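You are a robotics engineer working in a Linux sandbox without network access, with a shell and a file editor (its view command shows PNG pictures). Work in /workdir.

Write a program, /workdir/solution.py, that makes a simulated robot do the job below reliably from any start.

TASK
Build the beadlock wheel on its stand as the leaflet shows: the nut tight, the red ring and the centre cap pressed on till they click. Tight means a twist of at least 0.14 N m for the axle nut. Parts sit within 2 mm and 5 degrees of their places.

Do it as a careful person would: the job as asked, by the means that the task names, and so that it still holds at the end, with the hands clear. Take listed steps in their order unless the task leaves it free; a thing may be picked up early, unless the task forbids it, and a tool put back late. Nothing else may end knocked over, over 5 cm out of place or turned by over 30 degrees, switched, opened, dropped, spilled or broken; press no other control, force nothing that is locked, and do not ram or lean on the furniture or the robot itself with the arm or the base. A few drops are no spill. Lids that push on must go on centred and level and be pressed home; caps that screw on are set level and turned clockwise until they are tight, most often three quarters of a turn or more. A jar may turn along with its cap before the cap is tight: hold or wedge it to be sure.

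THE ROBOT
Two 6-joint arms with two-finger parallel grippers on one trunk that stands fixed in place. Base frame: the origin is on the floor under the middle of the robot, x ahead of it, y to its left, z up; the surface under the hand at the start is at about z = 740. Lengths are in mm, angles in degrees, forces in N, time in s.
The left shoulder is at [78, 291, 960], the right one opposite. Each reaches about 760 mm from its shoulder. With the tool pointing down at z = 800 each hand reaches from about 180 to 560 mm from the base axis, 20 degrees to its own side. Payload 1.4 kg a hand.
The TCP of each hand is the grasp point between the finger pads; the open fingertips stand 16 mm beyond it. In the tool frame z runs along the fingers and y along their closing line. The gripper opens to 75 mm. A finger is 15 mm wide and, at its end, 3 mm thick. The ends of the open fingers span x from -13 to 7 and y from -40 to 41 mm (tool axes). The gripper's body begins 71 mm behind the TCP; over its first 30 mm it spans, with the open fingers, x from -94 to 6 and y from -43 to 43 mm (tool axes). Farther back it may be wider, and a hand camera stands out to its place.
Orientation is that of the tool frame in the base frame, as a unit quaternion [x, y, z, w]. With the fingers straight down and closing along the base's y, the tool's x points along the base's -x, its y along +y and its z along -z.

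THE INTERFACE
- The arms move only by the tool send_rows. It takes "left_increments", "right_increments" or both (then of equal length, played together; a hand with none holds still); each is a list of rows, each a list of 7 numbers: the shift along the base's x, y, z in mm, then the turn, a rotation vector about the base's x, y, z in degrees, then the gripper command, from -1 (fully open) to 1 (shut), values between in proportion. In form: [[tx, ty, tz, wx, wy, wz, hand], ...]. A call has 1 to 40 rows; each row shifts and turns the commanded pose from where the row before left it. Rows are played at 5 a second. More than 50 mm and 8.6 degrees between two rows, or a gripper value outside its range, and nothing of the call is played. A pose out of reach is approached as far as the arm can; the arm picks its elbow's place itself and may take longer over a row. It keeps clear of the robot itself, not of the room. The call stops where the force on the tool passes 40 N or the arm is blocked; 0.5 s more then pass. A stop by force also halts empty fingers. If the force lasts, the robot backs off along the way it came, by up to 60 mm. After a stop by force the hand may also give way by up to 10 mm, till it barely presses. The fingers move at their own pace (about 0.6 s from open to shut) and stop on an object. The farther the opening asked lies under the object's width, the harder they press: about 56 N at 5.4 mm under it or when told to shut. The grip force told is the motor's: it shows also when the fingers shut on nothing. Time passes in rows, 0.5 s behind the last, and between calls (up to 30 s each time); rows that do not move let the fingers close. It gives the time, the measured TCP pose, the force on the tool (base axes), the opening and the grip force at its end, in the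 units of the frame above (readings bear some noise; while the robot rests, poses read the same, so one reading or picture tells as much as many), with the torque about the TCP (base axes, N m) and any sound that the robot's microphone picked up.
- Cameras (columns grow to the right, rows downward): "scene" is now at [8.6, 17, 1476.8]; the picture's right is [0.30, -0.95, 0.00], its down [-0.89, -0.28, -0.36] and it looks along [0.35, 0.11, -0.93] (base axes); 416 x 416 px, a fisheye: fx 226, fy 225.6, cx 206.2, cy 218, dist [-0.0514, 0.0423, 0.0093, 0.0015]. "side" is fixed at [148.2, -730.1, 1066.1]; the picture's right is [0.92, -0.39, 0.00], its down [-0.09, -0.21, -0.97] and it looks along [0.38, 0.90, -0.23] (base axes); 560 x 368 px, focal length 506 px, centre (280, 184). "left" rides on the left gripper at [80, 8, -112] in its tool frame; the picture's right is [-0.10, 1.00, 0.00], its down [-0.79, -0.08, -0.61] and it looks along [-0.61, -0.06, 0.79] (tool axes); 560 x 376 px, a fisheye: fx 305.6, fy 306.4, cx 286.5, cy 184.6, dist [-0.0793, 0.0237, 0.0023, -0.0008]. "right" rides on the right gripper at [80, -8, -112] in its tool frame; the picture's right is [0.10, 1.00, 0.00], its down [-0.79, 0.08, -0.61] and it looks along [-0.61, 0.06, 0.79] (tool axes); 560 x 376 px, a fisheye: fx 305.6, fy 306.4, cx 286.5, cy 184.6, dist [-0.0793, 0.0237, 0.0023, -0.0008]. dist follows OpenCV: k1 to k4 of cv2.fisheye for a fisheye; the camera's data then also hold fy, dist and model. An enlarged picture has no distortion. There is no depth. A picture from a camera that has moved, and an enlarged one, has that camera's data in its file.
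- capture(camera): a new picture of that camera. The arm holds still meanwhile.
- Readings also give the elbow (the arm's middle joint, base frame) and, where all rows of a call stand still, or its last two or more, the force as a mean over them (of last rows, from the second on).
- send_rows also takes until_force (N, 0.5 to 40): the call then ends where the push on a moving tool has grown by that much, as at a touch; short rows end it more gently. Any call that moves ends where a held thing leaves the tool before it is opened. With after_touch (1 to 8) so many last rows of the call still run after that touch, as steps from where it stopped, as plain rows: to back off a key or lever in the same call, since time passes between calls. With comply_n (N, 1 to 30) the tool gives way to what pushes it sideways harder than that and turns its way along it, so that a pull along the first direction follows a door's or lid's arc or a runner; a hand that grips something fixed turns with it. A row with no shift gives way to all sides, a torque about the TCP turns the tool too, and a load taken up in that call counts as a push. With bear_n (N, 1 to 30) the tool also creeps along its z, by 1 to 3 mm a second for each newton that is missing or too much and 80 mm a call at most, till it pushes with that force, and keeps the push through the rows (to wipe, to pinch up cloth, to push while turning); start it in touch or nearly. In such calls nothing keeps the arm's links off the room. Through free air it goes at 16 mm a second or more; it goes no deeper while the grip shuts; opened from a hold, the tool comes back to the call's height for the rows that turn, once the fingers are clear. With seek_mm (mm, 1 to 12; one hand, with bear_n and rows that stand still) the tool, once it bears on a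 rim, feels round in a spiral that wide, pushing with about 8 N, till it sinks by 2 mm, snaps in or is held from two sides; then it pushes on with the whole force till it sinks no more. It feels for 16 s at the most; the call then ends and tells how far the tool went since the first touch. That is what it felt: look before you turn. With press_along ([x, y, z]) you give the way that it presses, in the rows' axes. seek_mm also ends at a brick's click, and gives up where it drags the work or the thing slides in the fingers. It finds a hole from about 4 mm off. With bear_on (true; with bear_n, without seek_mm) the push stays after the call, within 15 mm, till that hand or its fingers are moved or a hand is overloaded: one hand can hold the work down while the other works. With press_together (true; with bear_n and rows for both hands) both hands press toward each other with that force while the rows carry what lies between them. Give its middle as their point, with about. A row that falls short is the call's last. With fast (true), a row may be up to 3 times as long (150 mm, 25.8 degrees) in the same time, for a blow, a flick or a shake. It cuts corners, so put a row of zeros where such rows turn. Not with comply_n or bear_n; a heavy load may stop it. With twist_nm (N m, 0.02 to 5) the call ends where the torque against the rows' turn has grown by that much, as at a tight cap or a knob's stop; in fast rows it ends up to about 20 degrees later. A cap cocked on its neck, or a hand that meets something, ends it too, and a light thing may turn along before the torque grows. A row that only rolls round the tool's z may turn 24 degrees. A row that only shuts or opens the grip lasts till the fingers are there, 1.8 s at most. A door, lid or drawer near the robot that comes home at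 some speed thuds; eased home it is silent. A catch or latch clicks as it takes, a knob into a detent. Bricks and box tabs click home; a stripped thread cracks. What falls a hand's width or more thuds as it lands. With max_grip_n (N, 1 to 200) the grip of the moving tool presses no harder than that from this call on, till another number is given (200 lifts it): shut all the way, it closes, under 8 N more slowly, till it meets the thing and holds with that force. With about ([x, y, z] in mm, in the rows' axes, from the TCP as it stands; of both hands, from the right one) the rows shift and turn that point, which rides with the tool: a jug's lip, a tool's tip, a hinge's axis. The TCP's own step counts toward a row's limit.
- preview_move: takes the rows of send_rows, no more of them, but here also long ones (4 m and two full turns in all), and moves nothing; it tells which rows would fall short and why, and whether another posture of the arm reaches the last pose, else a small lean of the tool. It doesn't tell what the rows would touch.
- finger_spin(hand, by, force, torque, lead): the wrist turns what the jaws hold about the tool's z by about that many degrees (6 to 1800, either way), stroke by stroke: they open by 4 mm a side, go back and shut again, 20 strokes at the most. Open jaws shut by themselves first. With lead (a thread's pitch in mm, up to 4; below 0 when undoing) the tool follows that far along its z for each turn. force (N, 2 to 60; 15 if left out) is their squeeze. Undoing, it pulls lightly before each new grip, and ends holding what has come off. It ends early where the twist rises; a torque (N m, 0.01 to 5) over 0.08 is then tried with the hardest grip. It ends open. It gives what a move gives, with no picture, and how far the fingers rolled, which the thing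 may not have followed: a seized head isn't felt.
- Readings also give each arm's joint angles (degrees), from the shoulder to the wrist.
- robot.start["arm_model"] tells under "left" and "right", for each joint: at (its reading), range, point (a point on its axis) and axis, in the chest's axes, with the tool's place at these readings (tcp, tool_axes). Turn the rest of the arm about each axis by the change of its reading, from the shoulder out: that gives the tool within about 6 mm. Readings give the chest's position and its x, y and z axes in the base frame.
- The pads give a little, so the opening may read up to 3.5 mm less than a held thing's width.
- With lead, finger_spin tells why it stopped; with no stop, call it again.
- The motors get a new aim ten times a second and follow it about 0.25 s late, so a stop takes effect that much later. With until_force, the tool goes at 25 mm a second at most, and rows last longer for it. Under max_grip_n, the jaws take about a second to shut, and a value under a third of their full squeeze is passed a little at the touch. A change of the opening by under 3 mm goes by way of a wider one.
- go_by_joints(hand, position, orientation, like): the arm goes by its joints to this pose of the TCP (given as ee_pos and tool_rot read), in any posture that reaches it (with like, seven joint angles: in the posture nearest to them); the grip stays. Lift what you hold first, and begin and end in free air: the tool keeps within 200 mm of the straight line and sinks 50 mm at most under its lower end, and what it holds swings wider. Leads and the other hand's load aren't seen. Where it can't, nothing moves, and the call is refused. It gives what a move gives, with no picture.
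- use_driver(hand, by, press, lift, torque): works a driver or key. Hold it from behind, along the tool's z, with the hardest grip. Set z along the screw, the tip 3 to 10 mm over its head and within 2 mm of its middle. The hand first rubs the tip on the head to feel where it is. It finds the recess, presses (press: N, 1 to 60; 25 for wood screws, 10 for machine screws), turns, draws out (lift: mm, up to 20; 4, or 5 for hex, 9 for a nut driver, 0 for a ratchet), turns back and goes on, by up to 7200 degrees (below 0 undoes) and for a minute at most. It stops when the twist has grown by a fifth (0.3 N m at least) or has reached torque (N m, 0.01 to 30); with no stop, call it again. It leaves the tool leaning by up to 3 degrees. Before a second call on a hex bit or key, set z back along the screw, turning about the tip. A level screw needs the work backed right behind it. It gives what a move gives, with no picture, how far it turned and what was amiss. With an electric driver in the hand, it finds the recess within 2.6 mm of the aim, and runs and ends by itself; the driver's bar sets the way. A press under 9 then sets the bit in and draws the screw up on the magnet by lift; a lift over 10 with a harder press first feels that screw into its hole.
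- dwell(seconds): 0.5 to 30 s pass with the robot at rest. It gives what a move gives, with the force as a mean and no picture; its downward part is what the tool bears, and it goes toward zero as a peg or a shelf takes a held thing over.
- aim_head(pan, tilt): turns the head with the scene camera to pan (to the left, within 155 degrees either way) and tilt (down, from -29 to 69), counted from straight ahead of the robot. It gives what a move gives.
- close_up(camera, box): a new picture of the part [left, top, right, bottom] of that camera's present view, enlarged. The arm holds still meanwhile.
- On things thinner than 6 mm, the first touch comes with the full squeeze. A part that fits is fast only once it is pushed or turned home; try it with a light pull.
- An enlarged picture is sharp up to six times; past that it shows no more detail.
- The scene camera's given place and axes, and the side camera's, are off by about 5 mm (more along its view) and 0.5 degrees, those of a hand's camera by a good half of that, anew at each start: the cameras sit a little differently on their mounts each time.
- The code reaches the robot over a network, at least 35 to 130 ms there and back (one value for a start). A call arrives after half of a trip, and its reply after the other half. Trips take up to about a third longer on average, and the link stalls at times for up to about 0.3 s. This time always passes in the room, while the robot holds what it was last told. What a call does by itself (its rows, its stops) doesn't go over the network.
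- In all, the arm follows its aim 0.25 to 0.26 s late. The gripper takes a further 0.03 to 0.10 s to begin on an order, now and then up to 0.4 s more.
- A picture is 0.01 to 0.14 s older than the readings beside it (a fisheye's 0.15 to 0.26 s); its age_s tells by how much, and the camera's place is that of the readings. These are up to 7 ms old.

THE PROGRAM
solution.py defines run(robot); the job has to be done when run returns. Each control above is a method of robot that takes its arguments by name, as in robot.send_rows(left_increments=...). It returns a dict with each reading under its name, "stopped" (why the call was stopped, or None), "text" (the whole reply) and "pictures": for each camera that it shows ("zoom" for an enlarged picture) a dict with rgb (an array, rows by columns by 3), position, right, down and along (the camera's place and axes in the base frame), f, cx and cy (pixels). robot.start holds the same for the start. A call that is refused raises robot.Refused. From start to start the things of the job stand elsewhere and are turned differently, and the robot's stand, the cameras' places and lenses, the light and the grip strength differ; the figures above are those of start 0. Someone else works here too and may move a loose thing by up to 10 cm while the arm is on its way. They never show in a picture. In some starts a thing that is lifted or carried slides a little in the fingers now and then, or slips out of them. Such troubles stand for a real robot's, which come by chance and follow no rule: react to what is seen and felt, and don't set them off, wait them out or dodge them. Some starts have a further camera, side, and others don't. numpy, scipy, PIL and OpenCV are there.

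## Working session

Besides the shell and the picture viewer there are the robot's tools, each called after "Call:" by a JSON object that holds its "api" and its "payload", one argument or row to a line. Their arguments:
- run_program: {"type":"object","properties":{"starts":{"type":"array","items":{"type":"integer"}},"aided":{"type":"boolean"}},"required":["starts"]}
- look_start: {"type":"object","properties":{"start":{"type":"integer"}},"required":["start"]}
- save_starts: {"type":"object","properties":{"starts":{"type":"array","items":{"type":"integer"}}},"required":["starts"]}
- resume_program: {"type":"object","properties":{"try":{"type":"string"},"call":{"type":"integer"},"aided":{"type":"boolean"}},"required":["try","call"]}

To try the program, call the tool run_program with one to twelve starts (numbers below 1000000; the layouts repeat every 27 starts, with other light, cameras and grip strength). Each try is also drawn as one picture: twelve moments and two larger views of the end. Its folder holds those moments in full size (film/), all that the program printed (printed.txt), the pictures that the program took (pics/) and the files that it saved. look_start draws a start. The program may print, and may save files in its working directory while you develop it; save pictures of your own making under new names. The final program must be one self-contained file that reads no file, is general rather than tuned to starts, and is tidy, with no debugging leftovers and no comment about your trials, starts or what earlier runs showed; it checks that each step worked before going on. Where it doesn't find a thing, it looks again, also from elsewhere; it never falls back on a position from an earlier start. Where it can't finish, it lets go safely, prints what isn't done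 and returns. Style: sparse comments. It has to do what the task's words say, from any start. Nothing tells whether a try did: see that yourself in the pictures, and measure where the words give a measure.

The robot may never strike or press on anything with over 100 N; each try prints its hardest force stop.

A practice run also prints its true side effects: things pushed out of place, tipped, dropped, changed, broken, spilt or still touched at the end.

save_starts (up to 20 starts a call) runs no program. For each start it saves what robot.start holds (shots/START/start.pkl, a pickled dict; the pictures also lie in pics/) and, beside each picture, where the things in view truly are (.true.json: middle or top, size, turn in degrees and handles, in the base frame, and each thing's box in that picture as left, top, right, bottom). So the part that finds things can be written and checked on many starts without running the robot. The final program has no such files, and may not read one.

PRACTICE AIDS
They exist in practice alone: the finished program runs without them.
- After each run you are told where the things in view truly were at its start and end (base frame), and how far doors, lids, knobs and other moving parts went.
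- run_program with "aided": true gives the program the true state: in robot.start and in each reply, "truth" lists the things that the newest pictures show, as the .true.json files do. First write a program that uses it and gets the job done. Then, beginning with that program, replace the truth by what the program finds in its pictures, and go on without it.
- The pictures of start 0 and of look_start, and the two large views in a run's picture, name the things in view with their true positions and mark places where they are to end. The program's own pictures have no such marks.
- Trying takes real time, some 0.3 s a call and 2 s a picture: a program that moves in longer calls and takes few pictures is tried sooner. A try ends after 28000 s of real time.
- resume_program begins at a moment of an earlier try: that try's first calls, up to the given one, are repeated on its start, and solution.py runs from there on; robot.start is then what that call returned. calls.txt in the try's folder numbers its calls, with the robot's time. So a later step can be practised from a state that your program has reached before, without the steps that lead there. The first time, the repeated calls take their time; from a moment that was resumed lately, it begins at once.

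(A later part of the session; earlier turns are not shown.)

```bash
cd /workdir; cat grid.py model.py parts.py sight.py
```

```text
PITCH = 20.0


def ridge_points(cam, sigma=1.0):
    """Sub-pixel points of thin pale lines on a greyish ground: their rays and the normals of their planes of sight."""
    rgb = cam.rgb.astype(np.float32)
    g = cv2.GaussianBlur(np.log(rgb.mean(2) + 12), (0, 0), sigma)
    gy, gx = np.gradient(g)
    gxy, gxx = np.gradient(gx)
    gyy = np.gradient(gy, axis=0)
    half = np.hypot((gxx - gyy) / 2, gxy)
    low, high = (gxx + gyy) / 2 - half, (gxx + gyy) / 2 + half
    soft = cv2.GaussianBlur(g, (0, 0), 1.5)
    sy, sx = np.gradient(soft)
    sxy, sxx = np.gradient(sx)
    syy = np.gradient(sy, axis=0)
    a, b = cv2.GaussianBlur((sxx - syy) * half, (0, 0), 2), cv2.GaussianBlur(2 * sxy * half, (0, 0), 2)
    ang = 0.5 * np.arctan2(b, a) + np.pi / 2
    nx, ny = np.cos(ang), np.sin(ang)
    t = -(gx * nx + gy * ny) / np.minimum(low, -1e-6)
    ground = cv2.medianBlur(cam.rgb, 9).astype(np.float32) + 1
    spread = cv2.morphologyEx(np.log(ground.mean(2) + 12), cv2.MORPH_GRADIENT, np.ones((9, 9), np.uint8))
    ok = (np.abs(t) < 0.55) & (low < -0.0035) & (np.abs(high) < -0.6 * low) & (spread < 0.3)
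    ok &= (ground[..., 2] > 0.85 * ground[..., 0]) & (ground[..., 2] < 1.6 * ground[..., 0]) & (ground.mean(2) > 22)
    ok[:4] = ok[-4:] = ok[:, :4] = ok[:, -4:] = False
    n, labels, stats, _ = cv2.connectedComponentsWithStats(ok.astype(np.uint8))
    ok &= (np.maximum(stats[:, 2], stats[:, 3]) >= 7)[labels]
    v, u = np.nonzero(ok)
    uv = np.c_[u + t[ok] * nx[ok], v + t[ok] * ny[ok]]
    along = np.c_[-ny[ok], nx[ok]]
    rays = cam.rays(uv) @ cam.R
    normals = np.cross(rays, cam.rays(uv + along) @ cam.R)
    return rays, normals / np.linalg.norm(normals, axis=1, keepdims=True), uv


def grid_pose(cam, mat, covered, loose=8.0):
    """The camera's pose by the mat's grid, good up to whole squares, and its covariance."""
    rays, normals, uv = ridge_points(cam)
    p, R = mat.local(cam.p), mat.R.T @ cam.R
    keep = ((rays @ R.T)[:, 2] < -0.2) & ~covered[uv[:, 1].astype(int), uv[:, 0].astype(int)]
    rays, normals = rays[keep], normals[keep]
    if len(rays) < 200:
        return None
    for width in np.radians([loose, loose, 6, 5, 4, 3, 3, 2.5, 2.5, 2, 2, 2]):
        n, d = normals @ R.T, rays @ R.T
        off = np.abs(n[:, :2]) / np.sqrt(1 - d[:, :2] ** 2 + 1e-6)
        axis = off.argmin(1)
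        w = np.exp(-0.5 * (off.min(1) / width) ** 2)
        e = np.eye(3)[axis]
        J = np.cross(n, e)
        step = np.linalg.solve((J.T * w) @ J + 2 * np.eye(3), -(J.T * w) @ (n * e).sum(1))
        R = turn(np.degrees(step)) @ R
    keep = off.min(1) < np.radians(9)
    rays, across = rays[keep], 1 - axis[keep]
    idx = np.arange(len(rays))
    if min((across == 0).sum(), (across == 1).sum()) < 60:
        return None
    best = (-1,)
    pick = idx[:: max(1, len(idx) // 1200)]
    heights = p[2] + np.arange(-16, 16.1, 0.8)
    for tilt in itertools.product((-1.2, -0.6, 0, 0.6, 1.2), (-1.2, -0.6, 0, 0.6, 1.2), (-0.6, 0, 0.6)):
        d = rays[pick] @ (turn(tilt) @ R).T
        s = d[np.arange(len(pick)), across[pick]] / -d[:, 2]
        waves = np.exp(2j * np.pi / PITCH * np.outer(heights, s).astype(np.float32))
        sums = np.stack([waves[:, across[pick] == k].sum(1) for k in (0, 1)], 1)
        i = np.abs(sums).sum(1).argmax()
        if np.abs(sums[i]).sum() > best[0]:
            best = (np.abs(sums[i]).sum(), tilt, heights[i], -np.angle(sums[i]) / (2 * np.pi) * PITCH)
    R = turn(best[1]) @ R
    p = np.r_[p[:2] + (best[3] - p[:2] + PITCH / 2) % PITCH - PITCH / 2, best[2]]
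    e = np.eye(3)[across]
    for width in (5, 4, 3, 2, 1.5, 1.2, 1, 0.8, 0.7, 0.6, 0.6):
        d = rays @ R.T
        reach = p[2] / -d[:, 2]
        s = p[across] + reach * d[idx, across]
        res = (s + PITCH / 2) % PITCH - PITCH / 2
        slope = e - np.outer(d[idx, across] / d[:, 2], UP)
        size = reach * np.linalg.norm(slope, axis=1) / cam.f[0]
        J = np.c_[slope, np.cross(d, slope) * reach[:, None]] / size[:, None]
        res = res / size
        w = np.exp(-0.5 * (res / width) ** 2) * (size < 2.5)
        H = (J.T * w) @ J + 1e-3 * np.eye(6)
        step = np.linalg.solve(H, -(J.T * w) @ res)
        p, R = p + step[:3], turn(np.degrees(step[3:])) @ R
    good = (np.abs(res) < 0.8) & (size < 2.5)
    if good.sum() < max(150, 0.45 * (size < 2.5).sum()):
        return None
    p[:2] -= np.round((p - mat.local(cam.p))[:2] / PITCH) * PITCH
    axes = np.kron(np.diag([1, np.degrees(1)]), mat.R)
    return mat @ Pose(p, R), 4 * axes @ np.linalg.inv(H) @ axes.T


def circle(r, z, centre=(0, 0), gap=1.2):
    a = np.linspace(0, 2 * np.pi, int(np.clip(2 * np.pi * r / gap, 20, 110)), endpoint=False)
    return np.c_[centre[0] + r * np.cos(a), centre[1] + r * np.sin(a), np.full(len(a), z), -np.sin(a), np.cos(a), 0 * a]


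def segment(a, b, gap=1.0):
    a, b = np.array(a, float), np.array(b, float)
    n = max(2, int(np.linalg.norm(b - a) / gap))
    t = (np.arange(n) + 0.5) / n
    return np.c_[a + np.outer(t, b - a), np.tile(unit(b - a), (n, 1))]


def hex_corners(flats, z):
    a = np.radians(np.arange(6) * 60)
    return np.c_[flats / np.sqrt(3) * np.cos(a), flats / np.sqrt(3) * np.sin(a), np.full(6, z)]


def hexagon(flats, z, gap=0.6):
    c = hex_corners(flats, z)
    return np.vstack([segment(c[i - 1], c[i], gap) for i in range(6)])


def six_holes(pitch_r, r, z, phase):
    return np.vstack([circle(r, z, pitch_r * np.array([np.cos(a), np.sin(a)])) for a in np.radians(np.arange(6) * 60 + phase)])


class Shape:
    """A turned part: its section (r, z), the circles and walls that show as edges, and edges that turn with it."""

    def __init__(self, section, rings, walls=(), marks=None, sixfold=False, hex_above=None):
        self.section = np.array(section, float)
        self.radius, self.height = self.section.max(0)
        self.rings, self.walls, self.sixfold, self.hex_above = rings, walls, sixfold, hex_above
        self.marks = np.zeros((0, 6)) if marks is None else marks
        self.solid = np.zeros((int(self.height * 5) + 8, int(self.radius * 5) + 8), np.uint8)
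        cv2.fillPoly(self.solid, [np.round((self.section + [0, 0.6]) * 5 * 16).astype(np.int32)], 1, shift=4)
        self.solid = cv2.erode(self.solid, np.ones((3, 3), np.uint8)).astype(bool)

    def inside(self, pts):
        r, z = np.hypot(pts[..., 0], pts[..., 1]), pts[..., 2]
        if self.hex_above is not None:
            x, y = np.abs(pts[..., 0]), np.abs(pts[..., 1])
            r = np.where((z > self.hex_above) & (r > 5), np.maximum(y, 0.866 * x + 0.5 * y), r)
        i = np.clip(z * 5 + 3.5, 0, self.solid.shape[0] - 1).astype(int)
        return self.solid[i, np.minimum(r * 5 + 0.5, self.solid.shape[1] - 1).astype(int)]

    def hides(self, pose, pts, eye):
        a, e = pose.local(pts), pose.local(eye)
        d = e - a
        d /= np.linalg.norm(d, axis=1, keepdims=True)
        mid = np.array([0, 0, self.height / 2]) - a
        along = (mid * d).sum(1)
        span = self.radius ** 2 + self.height ** 2 / 4 - (mid * mid).sum(1) + along ** 2
        near = np.nonzero(span > 0)[0]
        half = np.sqrt(span[near])
        lo, hi = np.maximum(along[near] - half, 0.4), np.maximum(along[near] + half, 0.4)
        t = lo[:, None] + (hi - lo)[:, None] * np.linspace(0, 1, 70) ** 1.5
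        out = np.zeros(len(a), bool)
        out[near] = self.inside(a[near, None] + t[..., None] * d[near, None]).any(1)
        return out

    def edges(self, pose, eye, marks=True):
        out = [circle(r, z) for r, z in self.rings]
        e = pose.local(eye)
        for (r0, z0), (r1, z1) in self.walls:
            reach = r0 + (r1 - r0) / (z1 - z0) * (e[2] - z0)
            if abs(reach) < np.hypot(e[0], e[1]):
                for side in (-1, 1):
                    a = np.arctan2(e[1], e[0]) + side * np.arccos(reach / np.hypot(e[0], e[1]))
                    out.append(segment([r0 * np.cos(a), r0 * np.sin(a), z0], [r1 * np.cos(a), r1 * np.sin(a), z1], 0.8))
        out = np.vstack(out + [self.marks] * marks)
        return pose.at(out[:, :3]), out[:, 3:] @ pose.R.T


class Group:
    """Parts that stand on one another, seen as one body; only the first one's marks are used."""

    def __init__(self, members):
        self.members, self.height, self.sixfold, self.marks = members, 100, False, members[0][0].marks

    def edges(self, pose, eye, marks=True):
        found = [shape.edges(pose @ at, eye, i == 0) for i, (shape, at) in enumerate(self.members)]
        return tuple(np.vstack(column) for column in zip(*found))

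    def hides(self, pose, pts, eye):
        return np.any([shape.hides(pose @ at, pts, eye) for shape, at in self.members], axis=0)


class Picture(Cam):
    """A picture with its colour gradients."""

    def __init__(self, pic):
        super().__init__(pic)
        g = cv2.GaussianBlur(np.log(self.rgb.astype(np.float32) + 12), (0, 0), 0.9)
        self.gx, self.gy = cv2.Sobel(g, -1, 1, 0, scale=1 / 8), cv2.Sobel(g, -1, 0, 1, scale=1 / 8)
        self.hand = None

    def sample(self, image, uv):
        uv = uv.astype(np.float32)
        return cv2.remap(image, uv[..., 0], uv[..., 1], cv2.INTER_LINEAR, borderMode=cv2.BORDER_REPLICATE)

    def mark_fingers(self, mount, gap):
        mask, cam = np.zeros(self.rgb.shape[:2], np.uint8), self.placed(mount)
        for side in (-1, 1):
            corners = [[(x, side * (gap / 2 + y), z) for x in xs for y in (0, t)] for z, *xs, t in FINGER]
            for a, b in zip(corners, corners[1:]):
                cv2.fillConvexPoly(mask, cv2.convexHull(cam.pixels(a + b).round().astype(np.int32)), 1)
        self.hand = mount.inv(), gap, cv2.dilate(mask, np.ones((7, 7), np.uint8))

    def behind_fingers(self, pts, uv):
        if self.hand is None or not len(pts):
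            return np.zeros(len(pts), bool)
        tool, gap, mask = self.hand
        aside = np.abs((self.pose @ tool).local(pts)[:, 1])
        return (mask[uv[:, 1].astype(int), uv[:, 0].astype(int)] > 0) & ((aside > gap / 2 - 0.6) | (gap < 12))

    def within(self, uv, margin=3):
        return ((uv > margin) & (uv < np.array(self.rgb.shape[1::-1]) - 1 - margin)).all(-1)

    def in_view(self, pts):
        uv = self.pixels(pts)
        ok = self.within(uv) & ((pts - self.p) @ self.R[:, 2] > 5)
        ok[ok] = ~self.behind_fingers(pts[ok], uv[ok])
        return uv, ok

    def shows(self, shape, pose):
        return self.in_view(shape.edges(pose, self.p)[0])[1].mean() > 0.7

    def colour(self, pts):
        uv, ok = self.in_view(pts)
        return np.median(np.log(self.sample(self.rgb, uv[ok, None])[:, 0] + 6.0), 0) if ok.mean() > 0.3 else None

    def visible(self, shape, pose, others=(), marks=True):
        pts, dirs = shape.edges(pose, self.p, marks)
        uv, ok = self.in_view(pts)
        for body, where in [(shape, pose), *others]:
            ok[ok] = ~body.hides(where, pts[ok], self.p)
        t = self.pixels(pts[ok] + 0.05 * dirs[ok]) - uv[ok]
        t /= np.linalg.norm(t, axis=1, keepdims=True) + 1e-12
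        return pts[ok], uv[ok], np.c_[-t[:, 1], t[:, 0]]

    def crossings(self, uv, normal, span):
        """The four best edges met along each normal: their offsets in pixels and their clearness."""
        s = np.arange(-span, span + 0.1, 0.5)
        at = uv[:, None] + s[:, None] * normal[:, None]
        gx, gy = self.sample(self.gx, at), self.sample(self.gy, at)
        nx, ny = normal[:, 0, None, None], normal[:, 1, None, None]
        m = np.linalg.norm(gx * nx + gy * ny, axis=2)
        aside = np.linalg.norm(gy * nx - gx * ny, axis=2)
        a, b, c = m[:, :-2], m[:, 1:-1], m[:, 2:]
        clear = np.maximum(b - 2 * aside[:, 1:-1], 0) * ((b > a) & (b >= c))
        clear = clear ** 2 / (clear ** 2 + 0.03 ** 2) * (0.7 + 0.3 * np.tanh(b / 0.15))
        offset = s[1:-1] + 0.25 * (a - c) / np.minimum(a - 2 * b + c, -1e-6) * (clear > 0)
        top = np.argsort(-clear * (1 - 0.5 * np.abs(s[1:-1]) / span), axis=1)[:, :4]
        return np.take_along_axis(offset, top, 1), np.take_along_axis(clear, top, 1)

    def edge_maps(self):
        """Twelve maps at half size, one for each way that an edge may run."""
        if not hasattr(self, "maps"):
            xx, yy, xy = ((a * b).sum(2) for a, b in ((self.gx, self.gx), (self.gy, self.gy), (self.gx, self.gy)))
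            xx, yy, xy = (cv2.GaussianBlur(v, (0, 0), 0.8) for v in (xx, yy, xy))
            power = np.hypot(xx - yy, 2 * xy)
            ang = 0.5 * np.arctan2(2 * xy, xx - yy)
            clear = power / (power + 0.03 ** 2) * (0.7 + 0.3 * np.tanh(np.sqrt(power) / 0.15))
            self.maps = []
            for k in range(12):
                m = (clear * np.exp(6 * (np.cos(2 * (ang - k * np.pi / 12)) - 1))).astype(np.float32)
                m = cv2.resize(cv2.GaussianBlur(m, (0, 0), 1.0), None, fx=0.5, fy=0.5, interpolation=cv2.INTER_AREA)
                self.maps.append(m - 0.7 * cv2.blur(m, (21, 21)))
        return self.maps

    def slides(self, uv, normal, reach, count=3):
        """The shifts in pixels, at most `reach`, that lay an outline best on the picture's edges, with their merits."""
        n = int(min(reach / 2, 140)) + 1
        maps = [np.pad(m, n) for m in self.edge_maps()]
        total = np.zeros((2 * n + 1, 2 * n + 1), np.float32)
        ways = np.round(np.arctan2(normal[:, 1], normal[:, 0]) / np.pi * 12).astype(int) % 12
        for (u, v), k in zip(np.round((uv - 0.5) / 2).astype(int), ways):
            total += maps[k][v:v + 2 * n + 1, u:u + 2 * n + 1]
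        g = np.arange(-n, n + 1)
        total[np.hypot(*np.meshgrid(g, g)) > n] = -1e9
        v, u = np.nonzero((total == cv2.dilate(total, np.ones((5, 5), np.uint8))) & (total > -1e8))
        order = np.argsort(-total[v, u])[:count]
        return [(2.0 * np.array([u[i] - n, v[i] - n]), total[v[i], u[i]] / len(uv)) for i in order]


COARSE_TO_FINE = ((5, 4, 3), (3, 2.2, 1.6), (1.4, 1.0, 0.8, 0.8))


def refine(pic, shape, pose, doubt, others=(), marks=True, prior=None, frame=np.eye(3), widths=COARSE_TO_FINE[1:]):
    """Fits a pose to the edges; `doubt` is the freedom in mm and degrees about `frame`. Gives the pose and a score."""
    prior = prior or pose
    middle = [0, 0, shape.height / 2]
    scale = np.maximum(np.array(doubt, float), 1e-4)
    axes = np.kron(np.eye(2), frame) * scale
    score = 0.0
    for stage in widths:
        pts, uv, normal = pic.visible(shape, pose, others, marks)
        if len(pts) < 20:
            return pose, 0.0
        offset, clear = pic.crossings(uv, normal, 3 * stage[0])
        centre = pose.at(middle)
        move = np.stack([((pic.pixels(pts + 0.05 * e) - uv) * normal).sum(1) / 0.05 for e in np.eye(3)], 1)
        J = np.c_[move, np.radians(np.cross(pts - centre, move))] @ axes
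        away = np.linalg.solve(axes, np.r_[centre - prior.at(middle), turn_of(pose.R @ prior.R.T)])
        x = np.zeros(6)
        for width in np.repeat(stage, 3):
            res = offset - (J @ x)[:, None]
            like = clear * np.exp(-0.5 * (res / width) ** 2)
            w = like / (like.sum(1, keepdims=True) + 0.25) / (width ** 2 * 6)
            x += np.linalg.solve((J.T * w.sum(1)) @ J + np.eye(6), J.T @ (w * res).sum(1) - away - x)
        step = axes @ x
        pose = pose.turned(step[3:], centre).shifted(step[:3])
        score = (clear * np.exp(-0.5 * (offset - (J @ x)[:, None]) ** 2)).max(1).mean()
    return pose, float(score)


def best_yaw(pic, shape, pose, others=(), angles=np.arange(0, 60, 3)):
    """Turns a part about its axis till its hexagon and holes lie on edges."""
    only = copy.copy(shape)
    only.rings, only.walls = [], []
    best = (-1, pose)
    for a in angles:
        trial = pose @ Pose([0, 0, 0], turn([0, 0, a]))
        _, uv, normal = pic.visible(only, trial, others)
        if len(uv) > 10:
            offset, clear = pic.crossings(uv, normal, 5)
            best = max(best, ((clear * np.exp(-0.5 * (offset / 1.5) ** 2)).max(1).mean(), trial), key=lambda b: b[0])
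    return best[1]


def find_upright(pic, shape, pose, reach, others=(), count=3):
    """Looks for an upright part within `reach` mm of a pose, at that pose's height."""
    best = (pose, 0.0)
    for first in (True, False):
        middle = pose.at([0, 0, shape.height / 2])
        px = pic.f[0] / np.linalg.norm(middle - pic.p)
        _, uv, normal = pic.visible(shape, pose, others, marks=not shape.sixfold)
        if len(uv) < 20:
            return best
        for shift, _ in pic.slides(uv, normal, reach * px, count):
            trial = pose.shifted(pic.on_plane(pic.pixels(middle) + shift, middle[2]) - middle)
            if shape.sixfold:
                trial = best_yaw(pic, shape, refine(pic, shape, trial, [5, 5, 0, 0, 0, 0], others, marks=False)[0], others)
            trial, score = refine(pic, shape, trial, [5, 5, 0, 0, 0, 10 * (len(shape.marks) > 0)], others)
            best = max(best, (trial, score), key=lambda b: b[1])
        if np.linalg.norm(best[0].p - pose.p) < 4:
            break
        pose, reach, count = best[0], 5, 2
    return best


def fit_near(pic, shape, poses, prior, doubt, others=(), reach=0.0, frame=np.eye(3)):
    """The best fit from several first guesses, each slid across the view by up to `reach` mm."""
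    starts = []
    for pose in poses:
        _, uv, normal = pic.visible(shape, pose, others)
        px = pic.f[0] / np.linalg.norm(pose.at([0, 0, shape.height / 2]) - pic.p)
        if len(uv) > 20:
            starts += [(merit, pose.shifted(pic.R @ np.r_[shift / px, 0])) for shift, merit in pic.slides(uv, normal, reach * px, 2)]
    starts = [poses[0]] + [pose for _, pose in sorted(starts, key=lambda start: -start[0])[:1 + (len(poses) > 1) * 3]]
    fits = [refine(pic, shape, pose, doubt, others, prior=prior, frame=frame, widths=COARSE_TO_FINE) for pose in starts]
    return max(fits, key=lambda fit: fit[1])


def upright_edges(flats, z0, z1):
    return np.vstack([segment(c, c + [0, 0, z1 - z0]) for c in hex_corners(flats, z0)])


def plate_edges(x, y, z):
    return np.vstack([segment([s * x, 6 - y, z], [s * x, y - 6, z], 3) for s in (-1, 1)]
                     + [segment([6 - x, s * y, z], [x - 6, s * y, z], 3) for s in (-1, 1)])


HUB = Shape([(3.3, 0), (11, 0), (11, 2.5), (7, 2.5), (7, 35.5), (3.3, 35.5)],
            [(11.1, 0.1), (10.8, 2.3), (3.5, 35.5)], [((11, 0), (11, 2.3))],
            np.vstack([hexagon(13.5, 35.3), hexagon(14, 2.7), upright_edges(14, 3, 35)]), sixfold=True, hex_above=2.5)
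BACK = Shape([(7.5, 0), (28, 0), (28, 4), (25.6, 4), (25.6, 9), (23.9, 11), (21.9, 11), (21.9, 13.5), (20.4, 15), (7.5, 15)],
             [(28, 0.3), (28, 3.8), (25.6, 9), (23.9, 11), (21.9, 13.5), (20.4, 15)], [((28, 0), (28, 4))],
             np.vstack([hexagon(14.4, 15), six_holes(14, 3.5, 15, 30)]), sixfold=True)
TYRE = Shape([(25.8, 3), (38, 0), (49, 5), (53, 14), (53, 30), (49, 39), (38, 44), (25.8, 41)], [(25.8, 41), (25.8, 3)])
BRASS = Shape([(22.2, 0), (25.35, 0), (25.35, 26), (22.2, 26)],
              [(25.3, 0.7), (25.3, 25.1), (22.2, 25.1), (22.2, 0.7)], [((25.35, 0.7), (25.35, 25))])
FRONT = Shape([(7.5, 0), (20.4, 0), (21.9, 1.5), (21.9, 12), (25.6, 14), (25.6, 17), (28, 17), (28, 21), (21.7, 21), (21.7, 23.9),
               (20.6, 25), (19.4, 25), (18.3, 18), (7.5, 18)],
              [(21.9, 1.5), (25.6, 14), (28, 17.3), (27.8, 20.4), (21.7, 23.9), (19.4, 25), (18.3, 18)], [((21.9, 1.5), (21.9, 11))],
              np.vstack([hexagon(14.4, 18), six_holes(14, 3.5, 18, 30)]), sixfold=True)
NUT = Shape([(3, 0), (10, 0), (10, 11.2), (9.2, 12), (6, 12), (6, 15.9), (4.9, 17), (3, 17)],
            [(9.8, 0.6), (9.6, 11.6), (6, 15.9), (3.4, 17)], [((9.9, 0.6), (9.9, 11.2)), ((6, 12), (6, 15.9))])
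RING = Shape([(22.3, 0), (29, 0), (29, 6.2), (28.2, 7), (23.1, 7), (22.3, 6.2)],
             [(29, 0.8), (29, 6.2), (22.3, 6.2), (22.3, 0.8)], [((29, 0.8), (29, 6.2))])
CAP = Shape([(0, 0), (9.5, 0), (9.5, 8.7), (7.4, 11), (0, 11)], [(9.5, 0.3), (9.5, 8.7), (7.4, 11)], [((9.5, 0.3), (9.5, 8.7))])
AXLE = Shape([(0, 12), (9, 12), (9, 24.5), (3, 25), (3, 71.6), (1.7, 73), (0, 73)],
             [(9, 12.5), (8.8, 24.5), (1.8, 72.8)], [((9, 13), (9, 24.3)), ((3, 25), (3, 71.5))])
STAND = Shape(AXLE.section, AXLE.rings, AXLE.walls, np.vstack([plate_edges(52.95, 59.8, 12), plate_edges(54.4, 61.35, 11.45)]))

FINGER_OUTLINE = np.array([(8.6, 6.2, -16.4), (8.3, 5.7, -13.3), (5.55, 2.8, 14.5), (5.4, 1.9, 15.8), (5.55, 0, 14.5),
                           (-3.2, 0, 15), (-6.7, 0, 13.3), (-17.7, 0, 0.8)])
FINGER = np.array([(15.5, -6, 5.5, 2.5), (13, -8, 5.6, 3), (1, -17.7, 7, 4.5), (-14, -28, 8.4, 6), (-28, -36, 9.7, 12),
                   (-42, -44, 11.5, 18), (-50, -55, 12, 22), (-71, -94, 12, 22)])  # z, x from, x to, thickness

NAMES = {HUB: "hub", BACK: "back rim half", TYRE: "tyre", BRASS: "brass ring", FRONT: "front rim half",
         NUT: "nut", RING: "red ring", CAP: "cap"}
SKINS = {HUB: [(5.2, 35.5), (2, 26), (2, 15)], BACK: [(9.5, 15), (19, 15)], TYRE: [(33, 43), (44, 42)], BRASS: [(23.8, 26)],
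         FRONT: [(25, 21), (9.5, 18)], NUT: [(8, 12), (7, 8)], RING: [(23.8, 7), (27.6, 7)], CAP: [(4, 11)], STAND: [(30, 12), (45, 12)]}


def has_colour(pic, shape, pose):
    own = pic.colour(pose.at(np.vstack([circle(r, z, gap=6)[:, :3] for r, z in SKINS[shape]])))
    ground = pic.colour(pose.at(circle(90 if shape is STAND else max(shape.radius + 12, 32), 0, gap=6)[:, :3]))
    if own is None or ground is None:
        return False
    red, blue, bright = own[0] - own[1], own[2] - own[1], own.mean() - ground.mean()
    plain = abs(red) < 0.25 and abs(blue) < 0.25
    return {STAND: blue - red > 0.1 and bright < -0.1, NUT: red < -0.35 and blue > 0.3, RING: red > 0.7,
            BRASS: blue < -0.45 and 0 < red < 0.55, HUB: plain and bright > -0.7, FRONT: plain and bright > -0.6
            }.get(shape, plain and bright < -0.3)


def grid_heading(pics):
    """The way that the mat's lines run, up to quarter turns."""
    places, along = [], []
    for pic in pics:
        _, normals, uv = ridge_points(pic)
        places.append(pic.on_plane(uv, TABLE))
        along.append(np.cross(normals @ pic.R.T, UP))
    places, along = np.vstack(places), np.vstack(along)
    along /= np.linalg.norm(along, axis=1, keepdims=True)

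    def order(heading):
        return np.prod([abs(np.exp(2j * np.pi / PITCH * places[np.abs(along @ e) < 0.25] @ e).sum())
                        for e in turn([0, 0, heading]).T[:2]])

    return max(np.arange(-50, 40, 0.25), key=order)


def search(pics, shape, centre, reach, room=None, yaws=(0,)):
    """The best match for an upright part within `reach` of `centre`, where the room has space for it: pose and score."""
    peaks = []
    for pic, yaw in itertools.product(pics, yaws):
        stride = 0.13 * np.linalg.norm(centre - pic.p)
        steps = np.arange(-np.round(reach / stride), np.round(reach / stride) + 1) * stride
        for dx, dy in itertools.product(steps, steps):
            pose = Pose([centre[0] + dx, centre[1] + dy, TABLE], turn([0, 0, yaw]))
            middle = pose.at([0, 0, min(shape.height / 2, 15)])
            depth = (middle - pic.p) @ pic.R[:, 2]
            if np.hypot(dx, dy) > reach + stride / 2 or depth < 60 or not pic.within(pic.pixels(middle), 12):
                continue
            _, uv, normal = pic.visible(shape, pose, marks=shape in (STAND, HUB))
            if len(uv) < 40:
                continue
            for shift, merit in pic.slides(uv, normal, 0.8 * stride * pic.f[0] / depth, 3):
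                trial = pose.shifted(pic.on_plane(pic.pixels(middle) + shift, middle[2]) - middle)
                if np.linalg.norm((trial.p - centre)[:2]) < reach and (room is None or room.may_hold(shape, trial.p)):
                    peaks.append((merit, pic, trial))
    peaks = [(merit * (1 + has_colour(pic, shape, trial)), pic, trial)
             for merit, pic, trial in sorted(peaks, key=lambda peak: -peak[0])[:80] if pic.shows(shape, trial)]
    best, tried = (None, 0.0), []
    for _, pic, trial in sorted(peaks, key=lambda peak: -peak[0]):
        if len(tried) < (8 if shape is HUB else 5) and not any(pic is a and np.linalg.norm(b.to(trial)) < 6 for a, b in tried):
            tried.append((pic, trial))
            pose, score = find_upright(pic, shape, trial, 6, count=2)
            best = max(best, (pose, score - 0.2 * (not has_colour(pic, shape, pose))), key=lambda fit: fit[1])
    return best
```

```bash
cd /workdir; cat mock.py; cat resume.py; cat e18.py; cat lg.sh; ls runs | tail -30
```

```text
"""Offline stand-in: ideal arms, ideal eyes, crude parts. Checks logic, reach and clearance. usage: mock.py mode layouts..."""
from util import *
from devdata import LAY
import traceback
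exec(open('job.py').read())
V=os.environ.get('V')
def note(*a):
    if V or a[0] in('MISHAP',): print('     ',*[round(float(x),2) if isinstance(x,(float,np.floating)) else x for x in a])
import util;util.note=note
class timed:
    def __new__(c,r): return r
    report=staticmethod(lambda:'')
Arm.LAG=Arm.LAG*0;Arm.STIFFNESS=Arm.STIFFNESS*300
ST={s.shape:s for s in STEPS}
class World:
    class Refused(Exception): pass
    def __init__(w,s,mode,rng):
        w.start=pickle.load(open(f'shots/{s}/start.pkl','rb'));w.parts={};w.rng=rng;w.mode=mode
        off=rng.normal(0,6,3)*[1,1,0]
        for k,(x,y,a) in LAY[s].items():
            P=Pose(np.array([x,y,TABLE])+off,turn([0,0,a+90*(k=='STAND')]))
            if k=='STAND': w.stand=P
            else: w.parts[globals()[k]]=P
        w.on=[];w.held={};w.kin={};w.q={};w.cmd={};w.gap={};w.rows=0;w.calls=0;w.pics=0;w.heard=None;w.snapped=set();w.nut=67.5;w.worst={};w.moved=set()
        for sd in('left','right'):
            w.kin[sd]=Kinematics(w.start['arm_model'][sd],np.array(w.start['chest position']));w.q[sd]=np.array(w.start[sd+'_joint angles'])[[0,1,3,4,5,6]];w.gap[sd]=75.
            w.cmd[sd]=Pose(w.start[sd+'_ee_pos'],Rot.from_quat(w.start[sd+'_tool_rot']).as_matrix())
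    def tool(w,sd): return w.kin[sd].forward(w.q[sd])[0]
    def reply(w,stopped=None):
        r=dict(stopped=stopped,time=w.rows/5+w.calls*.6,text='')
        for sd in w.q:
            T=w.tool(sd);tw=0.06+max(0,61.4-w.nut)*.6*(w.held.get(sd,(0,))[0] is NUT)
            r.update({sd+'_ee_pos':T.p.tolist(),sd+'_tool_rot':Rot.from_matrix(T.R).as_quat().tolist(),sd+'_finger_gap':w.gap[sd],sd+'_contact_force':[0,0,0],sd+'_torque':[0,0,tw],sd+'_joint angles':np.insert(w.q[sd],2,0).tolist()})
        if w.heard: r['heard']=w.heard;w.heard=None
        return r
    def go_by_joints(w,hand,**k): w.cmd[hand]=w.tool(hand);return w.reply()
    def drop(w,sd,scatter=0):
        sh,_=w.held.pop(sd);P=w.parts[sh];L=w.stand.local(P.p)
        if np.hypot(*L[:2])<3 and L[2]<ST[sh].mouth+(30 if scatter else 0):
            z=w.nut if sh is NUT else ST[sh].seat
            if 'stuck' in w.mode and sh not in w.moved and sh is not NUT and sh is not HUB: z=ST[sh].seat+4 if ST[sh].push is not None else ST[sh].mouth;w.moved.add(sh);w.snapped.discard(sh)
            w.parts[sh]=Pose(w.stand.at([0,0,z]),turn([0,0,P.yaw]))
            if sh not in w.on: w.on.append(sh)
        else:
            if not scatter and L[2]>3: print('   LET FALL',NAMES[sh],L)
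            w.parts[sh]=Pose([*P.p[:2],TABLE],turn([0,0,P.yaw]))
            if scatter: w.shove(sh,scatter)
            if sh in w.on: w.on.remove(sh)
    def shove(w,sh,d):
        P=w.parts[sh]
        for i in range(500):
            a=w.rng.uniform(0,360);p=P.p+turn([0,0,a])@[d*w.rng.uniform(.7,1)+i*.3,0,0];L=w.stand.local(p)
            if -200<L[0]<135 and np.abs(L[:2]).max()>62+sh.radius+10 and all(np.linalg.norm((p-o.p)[:2])>k.radius+sh.radius+20 for k,o in w.parts.items() if k is not sh): break
        w.parts[sh]=Pose(p,turn([0,0,a]));note('MISHAP' if 'tell' in w.mode else 'shove',NAMES[sh],P.p,p,w.stand.local(p))
    def send_rows(w,fast=False,max_grip_n=None,**k):
        (key,rows),=k.items();sd=key.split('_')[0];w.calls+=1;assert 0<len(rows)<=40
        for r in rows:
            w.rows+=1;r=np.array(r);m=3 if fast else 1
            if np.linalg.norm(r[:3])>50*m or np.linalg.norm(r[3:6])>8.6*m or abs(r[6])>1: raise w.Refused('row %s'%r)
            w.cmd[sd]=w.cmd[sd].plus(r[:6]);q=w.kin[sd].inverse(w.cmd[sd],w.q[sd])
            if q is None: print('   SHORT',sd,w.cmd[sd].p,w.q[sd])
            else: w.q[sd]=q
            T=w.tool(sd);want=(1-r[6])*37.6
            if sd in w.held:
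                sh,rel=w.held[sd];P=T@rel
                if sh is NUT and sh in w.on: w.nut+=((P.yaw-w.parts[sh].yaw+180)%360-180)/360;P=Pose(w.stand.at([0,0,w.nut]),P.R)
                w.parts[sh]=P;L=w.stand.local(P.p)
                if sh in(RING,CAP) and np.hypot(*L[:2])<2 and L[2]<ST[sh].seat+3 and sh not in w.snapped and 'stuck' not in w.mode: w.snapped.add(sh);w.heard='snap'
                if want>w.gap[sd]+1: w.drop(sd)
                elif 'slip' in w.mode and L[2]>30 and sh not in w.on and w.rng.random()<.004: w.drop(sd,25);w.gap[sd]=0;return w.reply('the held thing left the tool')
            if sd not in w.held:
                for sh,P in w.parts.items():
                    L=P.local(T.p);wd=ST[sh].grip.width-1;pad=P.local(T.at([0,0,13]))
                    if want<wd<w.gap[sd] and (sh not in w.on or sh is w.on[-1]) and (np.hypot(*pad[:2])<16 and pad[2]<sh.height+6 if sh is not TYRE else 25<np.hypot(*L[:2])<60 and L[2]<45): w.held[sd]=(sh,T.inv()@P);want=wd;break
                    if sh in w.on and np.hypot(*pad[:2])<16 and pad[2]<sh.height+8 and ST[sh].push is not None and abs(w.gap[sd]-ST[sh].push)<1:
                        w.parts[sh]=Pose(w.stand.at([0,0,ST[sh].seat]),P.R)
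                        if sh in(RING,CAP) and sh not in w.snapped: w.snapped.add(sh);w.heard='snap'
                    if 'move' in w.mode and sh not in w.moved and sh not in w.on and np.linalg.norm(L[:2])<60 and L[2]>100 and sh is w.target: w.moved.add(sh);w.shove(sh,100)
                w.gap[sd]=want
            f,b=(T.at(p) for p in hand_points(w.gap[sd]));b=b[:-3];hp=np.vstack([f,b]);ds={'plate':off_plate(hp).min(),'table':b[:,2].min()-TABLE,'stand':np.max(np.abs(w.stand.local(hp))-[55,62,12],axis=1).min()}
            for sh,P in [*w.parts.items(),(AXLE,w.stand)]:
                pts=b if (sh is w.target or sh in w.on or sh is AXLE) else hp
                if sd in w.held and sh is not w.held[sd][0] and sh not in w.on and sh is not AXLE: k,H=w.held[sd][0],w.parts[w.held[sd][0]];pts=np.vstack([pts,H.at(circle(k.radius,0,gap=15)[:,:3])])
                ds[NAMES.get(sh,'axle')]=np.maximum(np.hypot(*(pts-P.p).T[:2])-sh.radius,pts[:,2]-P.p[2]-sh.height).min()
            o='left' if sd=='right' else 'right';ds['other']=np.linalg.norm(T.p-w.tool(o).p)-170
            for k,d in ds.items():
                if d<4: key=(NAMES.get(w.target),k);w.worst[key]=round(min(w.worst.get(key,99),d))
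        return w.reply()
class FakeEyes(Eyes):
    def survey(e,pan):
        w=e.robot;e.room.layout=e.room.stand=e.mat=w.stand
        e.room.places={k:Pose(P.p+w.rng.normal(0,3,3)*[1,1,0],P.R) for k,P in w.parts.items() if not('miss' in w.mode and w.rng.random()<.3)};return True
    def snap(e,*a): e.robot.pics+=1
    def fit_fingers(e,arm): return True
    def anchor(e,arm): e.anchored.append(arm);return True
    def fix(e,arm): e.robot.pics+=1
    def locate(e,arm,shape,pose,reach): P=e.robot.parts[shape];e.robot.pics+=1;return P if np.linalg.norm(P.p-pose.p)<reach+3 else None
    def look_round(e,arm,shape,point): P=e.robot.parts[shape];e.robot.pics+=1;return P if np.linalg.norm(P.p-point)<105 and shape not in e.robot.on else None
    def in_grip(e,arm,shape,pose): arm.taken=arm.tool.inv()@e.robot.parts[shape];arm.holding=[(shape,arm.taken)]
    def in_hand(e,*a,**k): return 1
    def at_stand(e,arm): e.robot.pics+=1;return e.robot.stand
Eyes=FakeEyes
def on_stack(job,arm,step,yaw=0):
    w=job.robot;job.look(arm)
    if step.shape not in w.on: return None
    if step.shape is HUB: job.hex_yaw=w.parts[HUB].yaw
    return w.stand.inv()@w.parts[step.shape]
Job.on_stack=on_stack;Job.nut_height=lambda job,*a:job.robot.nut
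_b=Job.build
def build(job,step): job.robot.target=step.shape;return _b(job,step)
Job.build=build
if __name__=='__main__':
    for s in map(int,sys.argv[2:]):
        w=World(s%27,sys.argv[1],np.random.default_rng(s));w.target=None;t=time.time()
        try: run(w)
        except Exception: traceback.print_exc()
        print(s,len(w.on),'nut %.2f'%w.nut,len(w.snapped),'rows',w.rows,'calls',w.calls,'pics',w.pics,w.worst,'%.0fs'%(time.time()-t),flush=True)

import pickle
class Again:
    def __init__(s,r,n): s.r=r;s.start=pickle.load(open('/workdir/shots/%d/start.pkl'%n,'rb'))
    def __getattr__(s,k): return getattr(s.r,k)
def revive(robot,n,stand,upto):
    job=Job(timed(Again(robot,n)));room=job.room
    for arm in job.arms:
        arm.read(robot.start);arm.grip=float(np.clip(1-arm.gap/37.6,-1,1));arm.take_stock()
    room.layout=room.stand=job.eyes.mat=Pose([stand[0],stand[1],TABLE],turn([0,0,stand[2]]))
    room.built=[(st.shape,Pose([0,0,st.seat])) for st in STEPS[:upto]]
    for arm in job.arms: job.park(arm)
    return job
def truth(job,arm,names=('axle nut','wheel stand','front rim half','beadlock ring')):
    job.eyes.snap(arm,job.room.stand.at([0,0,60]),120)
    return {t['name'][:9]:(t.get('yaw'),t['centre']) for t in timed.last.get('truth',[]) if t['name'] in names}

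def run(robot):
    job=revive(robot,54,(516,0,-45),6);room=job.room;step=STEPS[6];grip=step.grip
    arm=job.arms[1];job.use(arm);job.face_stand()
    seen=job.on_stack(job.working,step);note(truth(job,job.working))
    room.places[RING]=room.stand@Pose(seen.p)
    for squeeze in (1,2,4):
        arm,heading,lean,spot=job.plan(step);job.use(arm);arm.open_to(grip.opening,0,max_grip_n=200)
        goal=grip.tool(room.places[RING].p,heading,lean)
        job.travel(arm,goal.shifted(UP*30));job.eyes.fix(arm)
        arm.hover(goal,12);job.eyes.fix(arm);arm.hover(goal,12);arm.sink(goal,1.5);arm.relax()
        arm.open_to(0,8,max_grip_n=squeeze);note('GRIP',squeeze,arm.gap,arm.reply[arm.side+'_gripper_force'],arm.force,truth(job,arm))
        for k in range(4):
            arm.rise(3,hold=2);note('PULL',arm.tool.p[2]-goal.p[2],arm.gap,arm.force,arm.heard,truth(job,arm))
        if arm.gap>50: break
#!/bin/bash
grep -v "fix\|   stand\|   hand\|still\|since\|  lag\|locate" runs/$1*/log.txt -h | cut -c1-${2:-230}
024_start1
025_start1
026_start1
026_start2
027_start1
028_start1
029_start1
030_start2
031_start32
031_start40
032_start32
032_start40
033_start32
034_start35
034_start44
034_start47
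035_start54
035_start59
035_start63
035_start64
035_start66
035_start69
035_start72
035_start76
035_start77
035_start78
035_start79
035_start80
037_start54
038_start54
```

```bash
cd /workdir; ./lg.sh 038_start54 200 | tail -30; echo ------; ./lg.sh 035_start54 170 | sed -n '/===== red ring/,$p' | head -70
```

```text
fingers [ 3.21 -5.88 -4.83] 0.97
anchor [-9.58  2.49 -0.15 -1.76  0.39  1.92] [-13.84   7.13  -0.  ] -45.17 0.57
on stack [[64.35]
 [ 0.79]]
placed [ 0.2  -0.14 64.35] -0.01 0.02 0.79
{'front rim': (-178.0, [516.0, -1.0, 796.0]), 'axle nut': (49.0, [516.0, 0.0, 810.0]), 'beadlock ': (-28.0, [516.0, -1.0, 808.0]), 'wheel sta': (-135.0, [516.0, 0.0, 776.0])}
plan 6.52 right [33.33 30.  ]
GRIP 1 57.2 5.3 [-0.5 -1.2  0.2] {'front rim': (-179.0, [516.0, -1.0, 796.0]), 'axle nut': (49.0, [516.0, 0.0, 810.0]), 'beadlock ': (-29.0, [516.0, -1.0, 808.0]), 'wheel sta': (-135.0, [516.0, 0.0, 7
PULL 1.18 57.2 [-1.9 -1.2 -6.3]  {'front rim': (-178.0, [516.0, -1.0, 796.0]), 'axle nut': (49.0, [516.0, 0.0, 810.0]), 'beadlock ': (-29.0, [516.0, -1.0, 808.0]), 'wheel sta': (-135.0, [516.0, 0.0, 7
PULL 1.37 57.2 [-2.7 -1.7 -4.8]  {'front rim': (-178.0, [516.0, -1.0, 796.0]), 'axle nut': (49.0, [516.0, 0.0, 810.0]), 'beadlock ': (-29.0, [516.0, -1.0, 808.0]), 'wheel sta': (-135.0, [516.0, 0.0, 7
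PULL 1.49 57.2 [-2.1 -1.2 -5.6]  {'front rim': (-178.0, [516.0, -1.0, 796.0]), 'axle nut': (49.0, [516.0, 0.0, 810.0]), 'beadlock ': (-29.0, [516.0, -1.0, 808.0]), 'wheel sta': (-135.0, [516.0, 0.0, 7
PULL 1.67 57.2 [-0.2 -1.1 -5. ]  {'front rim': (-178.0, [516.0, -1.0, 796.0]), 'axle nut': (49.0, [516.0, 0.0, 810.0]), 'beadlock ': (-29.0, [516.0, -1.0, 808.0]), 'wheel sta': (-135.0, [516.0, 0.0, 7
------
===== red ring 0.0 ('sim 660 real 1742 cpu 138', {'send_rows': (267, 1053), 'aim_head': (1, 4), 'capture': (1, 3), 'close_up': (128, 427)})
plan 7.69 left [-91.48  30.  ]
plan 7.18 left [-91.56  30.  ]
above [-1.48  2.06 -1.98  0.86 -0.08 -0.  ] 3.21
above [ 0.32  3.45 -2.07  0.7  -0.08  0.25] 4.04
above [ 1.61  2.14 -0.71  0.7  -0.3   0.07] 2.77
above [ 0.43  0.55 -0.51  0.14  0.09 -0.01] 0.86
down [ 1.4  -1.12 -0.77 -0.53 -0.34 -0.09] [-0.9  1.1  8.2]
gap 56.7 58 [ 1.04 -0.47 -1.63 -0.4  -0.25 -0.  ] [-0.3 -0.2 -0.1]
   grip [-0.37 -0.05 -0.    0.23 -0.01  0.01] 0.72
 rehearse [ 1.1  -2.59  2.12] 1.25
 rehearse [-0.54  1.34  0.98] 0.33
 rehearse [-0.05  1.51  1.02] 0.03
 try [ 1.04  1.07 68.12] 0.57 [ 1.2 -2.4  2.9] 
 wiggle [ 0.14 -0.84 64.88] 1.16 [-3.   2.7  5.2] 
press 4 [-1.   2.2  7.1] 
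press 9 [-1.5  0.3 13. ] 
press 14 [-1.3  1.6 20. ] 
press 19 [-4.2  3.4 24.1] 
STOPPED stopped in row 5 (left hand): the arm was blocked; the commanded pose is now the measured one
press 25 [ 0.6 -0.2  1.9] 
on stack [[64.45]
 [ 0.69]]
placed [ 0.38 -0.18 64.45] 0.04 0.26 0.69
press 4 [-1.4  0.7  8. ] 
press 9 [ 0.   0.6 12.5] 
press 14 [-3.4  2.4 17.8] 
press 19 [-3.8  1.7 24.6] 
press 25 [-4.4  2.9 29.3] 
on stack [[64.11]
 [ 0.69]]
placed [ 0.11 -0.09 64.11] 0.03 0.49 0.69
press 4 [-0.5  1.7  7.3] 
press 9 [ 0.5  0.5 12.9] 
press 14 [-2.9  1.8 17.4] 
press 19 [-3.3  2.5 24.6] 
press 25 [-3.9  2.6 29.2] 
on stack [[64.07]
 [ 0.69]]
placed [ 0.04 -0.02 64.07] 0.04 0.4 0.69
press 4 [-1.1  1.8  8.6] 
press 9 [-1.3  0.4 12.8] 
press 14 [-3.4  1.5 17.1] 
press 19 [-4.3  1.7 25.1] 
STOPPED stopped in row 5 (left hand): the arm was blocked (hand on something outside); the commanded pose is now the measured one
press 25 [-0.4  0.   2.7] 
on stack [[64.19]
 [ 0.69]]
placed [-0.03 -0.06 64.19] 0.04 0.36 0.69
press 4 [-1.2  0.1  7.3] 
press 9 [-0.2  1.3 12.6] 
press 14 [-2.5  1.3 17.2] 
press 19 [-3.2  2.5 24. ] 
press 25 [-5.3  2.3 29.4] 
on stack [[64.09]
 [ 0.69]]
placed [ 0.07 -0.04 64.09] 0.03 0.4 0.69
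press 4 [-1.7  1.4  7.7] 
press 9 [ 0.5 -0.1 13.5] 
press 14 [-1.7  1.6 17.4] 
press 19 [-2.9  2.3 24.2] 
press 25 [-3.6  3.  28.8] 
on stack [[64.06]
 [ 0.68]]
placed [ 0.04 -0.05 64.06] 0.05 0.35 0.68
press 4 [-1.  -0.2  7.6] 
press 9 [-0.8  0.3 14. ] 
press 14 [-3.2  2.1 17.8] 
press 19 [-4.   1.6 25. ] 
press 25 [-3.7  2.  29.5] 
```

```bash
cd /workdir; for r in runs/034* runs/035*; do echo "== $r"; grep -h "^twist" $r/log.txt | awk '{printf "%s ", $0; print ""}' | python3 -c "
import sys,re
out=[]
for l in sys.stdin:
    n=[float(x) for x in re.findall(r'-?\d+\.?\d*',l)]
    out.append('%.2f/%.1f'%(n[2],abs(n[4])))
print(' '.join(out))
"; grep -h "^stroke" $r/log.txt | python3 -c "
import sys,re
out=[]
for l in sys.stdin:
    n=[float(x) for x in re.findall(r'-?\d+\.?\d*',l)]
    out.append('%.2f/%.1f'%(n[7],abs(n[-1])))
print('   free',' '.join(out[-10:]))
"; done
```

```text
== runs/034_start35
0.18/1.5 0.25/1.5 0.23/1.9 0.34/2.3
   free 0.05/0.6 0.08/0.9 0.05/0.6 0.05/0.8 0.06/0.7 0.07/0.8 0.12/1.0 0.14/1.1 0.18/1.2 0.10/0.7
== runs/034_start44
0.05/0.5 0.06/0.8 0.14/0.7 0.10/0.9 0.11/1.1 0.07/1.3 0.13/1.2 0.15/1.4 0.15/1.3 0.18/1.5 0.20/1.5 0.20/1.5 0.25/1.8 0.32/2.2
   free 0.05/0.6 0.06/0.8 0.06/0.8 0.08/0.8 0.04/0.8 0.03/0.9 0.06/0.6 0.05/0.6 0.07/0.6 0.02/0.7
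== runs/034_start47
0.07/0.8 0.07/0.9 0.08/0.8 0.05/0.9 0.05/1.0 0.07/0.9 0.06/1.2 0.06/1.0 0.09/1.1 0.11/1.0 0.17/1.2 0.12/1.1 0.16/1.4 0.14/1.4 0.20/1.8 0.24/2.1 0.30/2.4
   free 0.06/0.7 0.06/0.4 0.06/0.8 0.05/0.8 0.04/0.8 0.06/0.8 0.08/0.6 0.04/0.6 0.03/0.8 0.05/0.8
== runs/035_start54
0.19/1.9 0.22/1.9 0.35/1.8
   free 0.05/0.9 0.06/0.6 0.06/0.7 0.06/0.8 0.09/0.9 0.08/0.9 0.10/1.0 0.14/1.3 0.06/1.0 0.10/1.3
== runs/035_start59
0.21/1.7 0.21/1.4 0.25/1.9 0.36/2.4
   free 0.06/1.2 0.09/1.1 0.07/0.9 0.08/1.1 0.06/1.0 0.06/1.0 0.09/1.0 0.16/1.1 0.12/0.9 0.12/1.2
== runs/035_start63
0.11/0.9 0.13/1.0 0.13/1.0 0.14/1.1 0.18/0.8 0.24/1.3 0.18/1.6 0.24/2.2 0.38/2.3
   free 0.05/0.8 0.03/0.8 0.08/0.8 0.01/0.4 0.03/0.8 0.07/0.9 0.05/0.5 0.06/0.8 0.07/0.7 0.10/0.9
== runs/035_start64
0.17/1.3 0.18/1.6 0.16/1.8 0.25/2.1 0.29/2.6 0.47/3.3
   free 0.06/1.1 0.06/0.9 0.07/1.0 0.07/0.9 0.10/1.0 0.06/0.5 0.07/0.8 0.06/0.9 0.10/0.8 0.13/1.2
== runs/035_start66
0.18/1.6 0.23/1.6 0.32/2.4 0.42/2.8
   free 0.11/1.1 0.08/0.8 0.06/0.9 0.09/1.0 0.15/1.1 0.13/1.3 0.08/0.8 0.12/0.8 0.02/0.0 0.11/0.9
== runs/035_start69
0.08/0.6 0.09/0.9 0.08/0.8 0.07/1.1 0.11/1.2 0.11/1.1 0.13/1.3 0.15/1.4 0.12/1.4 0.19/1.4 0.19/1.7 0.24/1.7 0.21/1.9 0.34/2.4
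   free 0.06/1.0 0.03/0.6 0.07/0.9 0.03/0.7 0.06/0.9 0.07/0.8 0.09/0.6 0.08/0.9 0.05/0.9 0.04/0.9
== runs/035_start72
0.05/1.0 0.08/1.1 0.07/0.9 0.08/1.0 0.07/1.2 0.07/1.1 0.07/0.7 0.08/0.8 0.09/0.8 0.07/1.1 0.07/1.1 0.07/0.9 0.10/1.0 0.08/1.1 0.13/1.2 0.11/1.3 0.14/1.2 0.16/1.0 0.14/1.5 0.19/1.6 0.21/1.9 0.20/1.6 0.20/1.8 0.39/2.4
   free 0.12/0.9 0.08/1.1 0.05/0.9 0.07/1.1 0.09/1.2 0.06/1.0 0.09/0.9 0.09/1.0 0.10/1.1 0.05/0.8
== runs/035_start76
0.08/0.8 0.06/0.7 0.09/0.8 0.06/1.0 0.10/1.0 0.11/1.2 0.11/1.2 0.10/1.4 0.13/1.4 0.14/1.5 0.21/1.7 0.21/1.6 0.22/1.8 0.27/2.4 0.40/3.1
   free 0.04/1.1 0.06/0.9 0.04/0.7 0.05/0.8 0.03/0.8 0.03/0.8 0.04/0.8 0.04/0.6 0.02/0.9 0.08/0.5
== runs/035_start77
0.12/0.5 0.12/1.1 0.15/1.2 0.15/1.2 0.16/1.1 0.19/1.3 0.23/1.6 0.30/1.7 0.28/2.2 0.46/2.5
   free 0.05/1.0 0.07/0.8 0.05/0.9 0.06/0.8 0.06/0.8 0.07/0.9 0.06/0.7 0.06/0.5 0.04/0.7 0.12/0.7
== runs/035_start78
0.12/0.7 0.09/0.6 0.05/1.0 0.09/0.9 0.11/1.0 0.10/1.3 0.17/1.1 0.16/1.4 0.14/1.4 0.18/1.5 0.17/1.8 0.24/1.6 0.25/1.9 0.36/2.4
   free 0.03/0.6 0.05/0.8 0.05/0.8 0.06/0.7 0.04/0.8 0.05/0.8 0.05/0.4 0.04/0.7 0.06/0.7 0.07/0.8
== runs/035_start79
0.09/0.6 0.10/0.9 0.08/1.1 0.11/1.0 0.11/1.2 0.09/1.4 0.15/1.4 0.14/1.3 0.17/1.4 0.15/1.3 0.20/1.7 0.22/1.9 0.20/1.8 0.24/2.1 0.39/3.1
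   free 0.05/0.7 0.05/0.8 0.05/0.7 0.06/0.5 0.06/0.8 0.07/0.9 0.08/1.0 0.06/0.5 0.03/0.8 0.10/0.8
== runs/035_start80
0.20/1.4 0.14/1.4 0.25/2.0 0.36/2.3
   free 0.04/0.8 0.07/0.6 0.05/0.7 0.06/0.7 0.04/1.0 0.07/0.9 0.04/0.6 0.04/0.7 0.09/1.0 0.11/1.1
```

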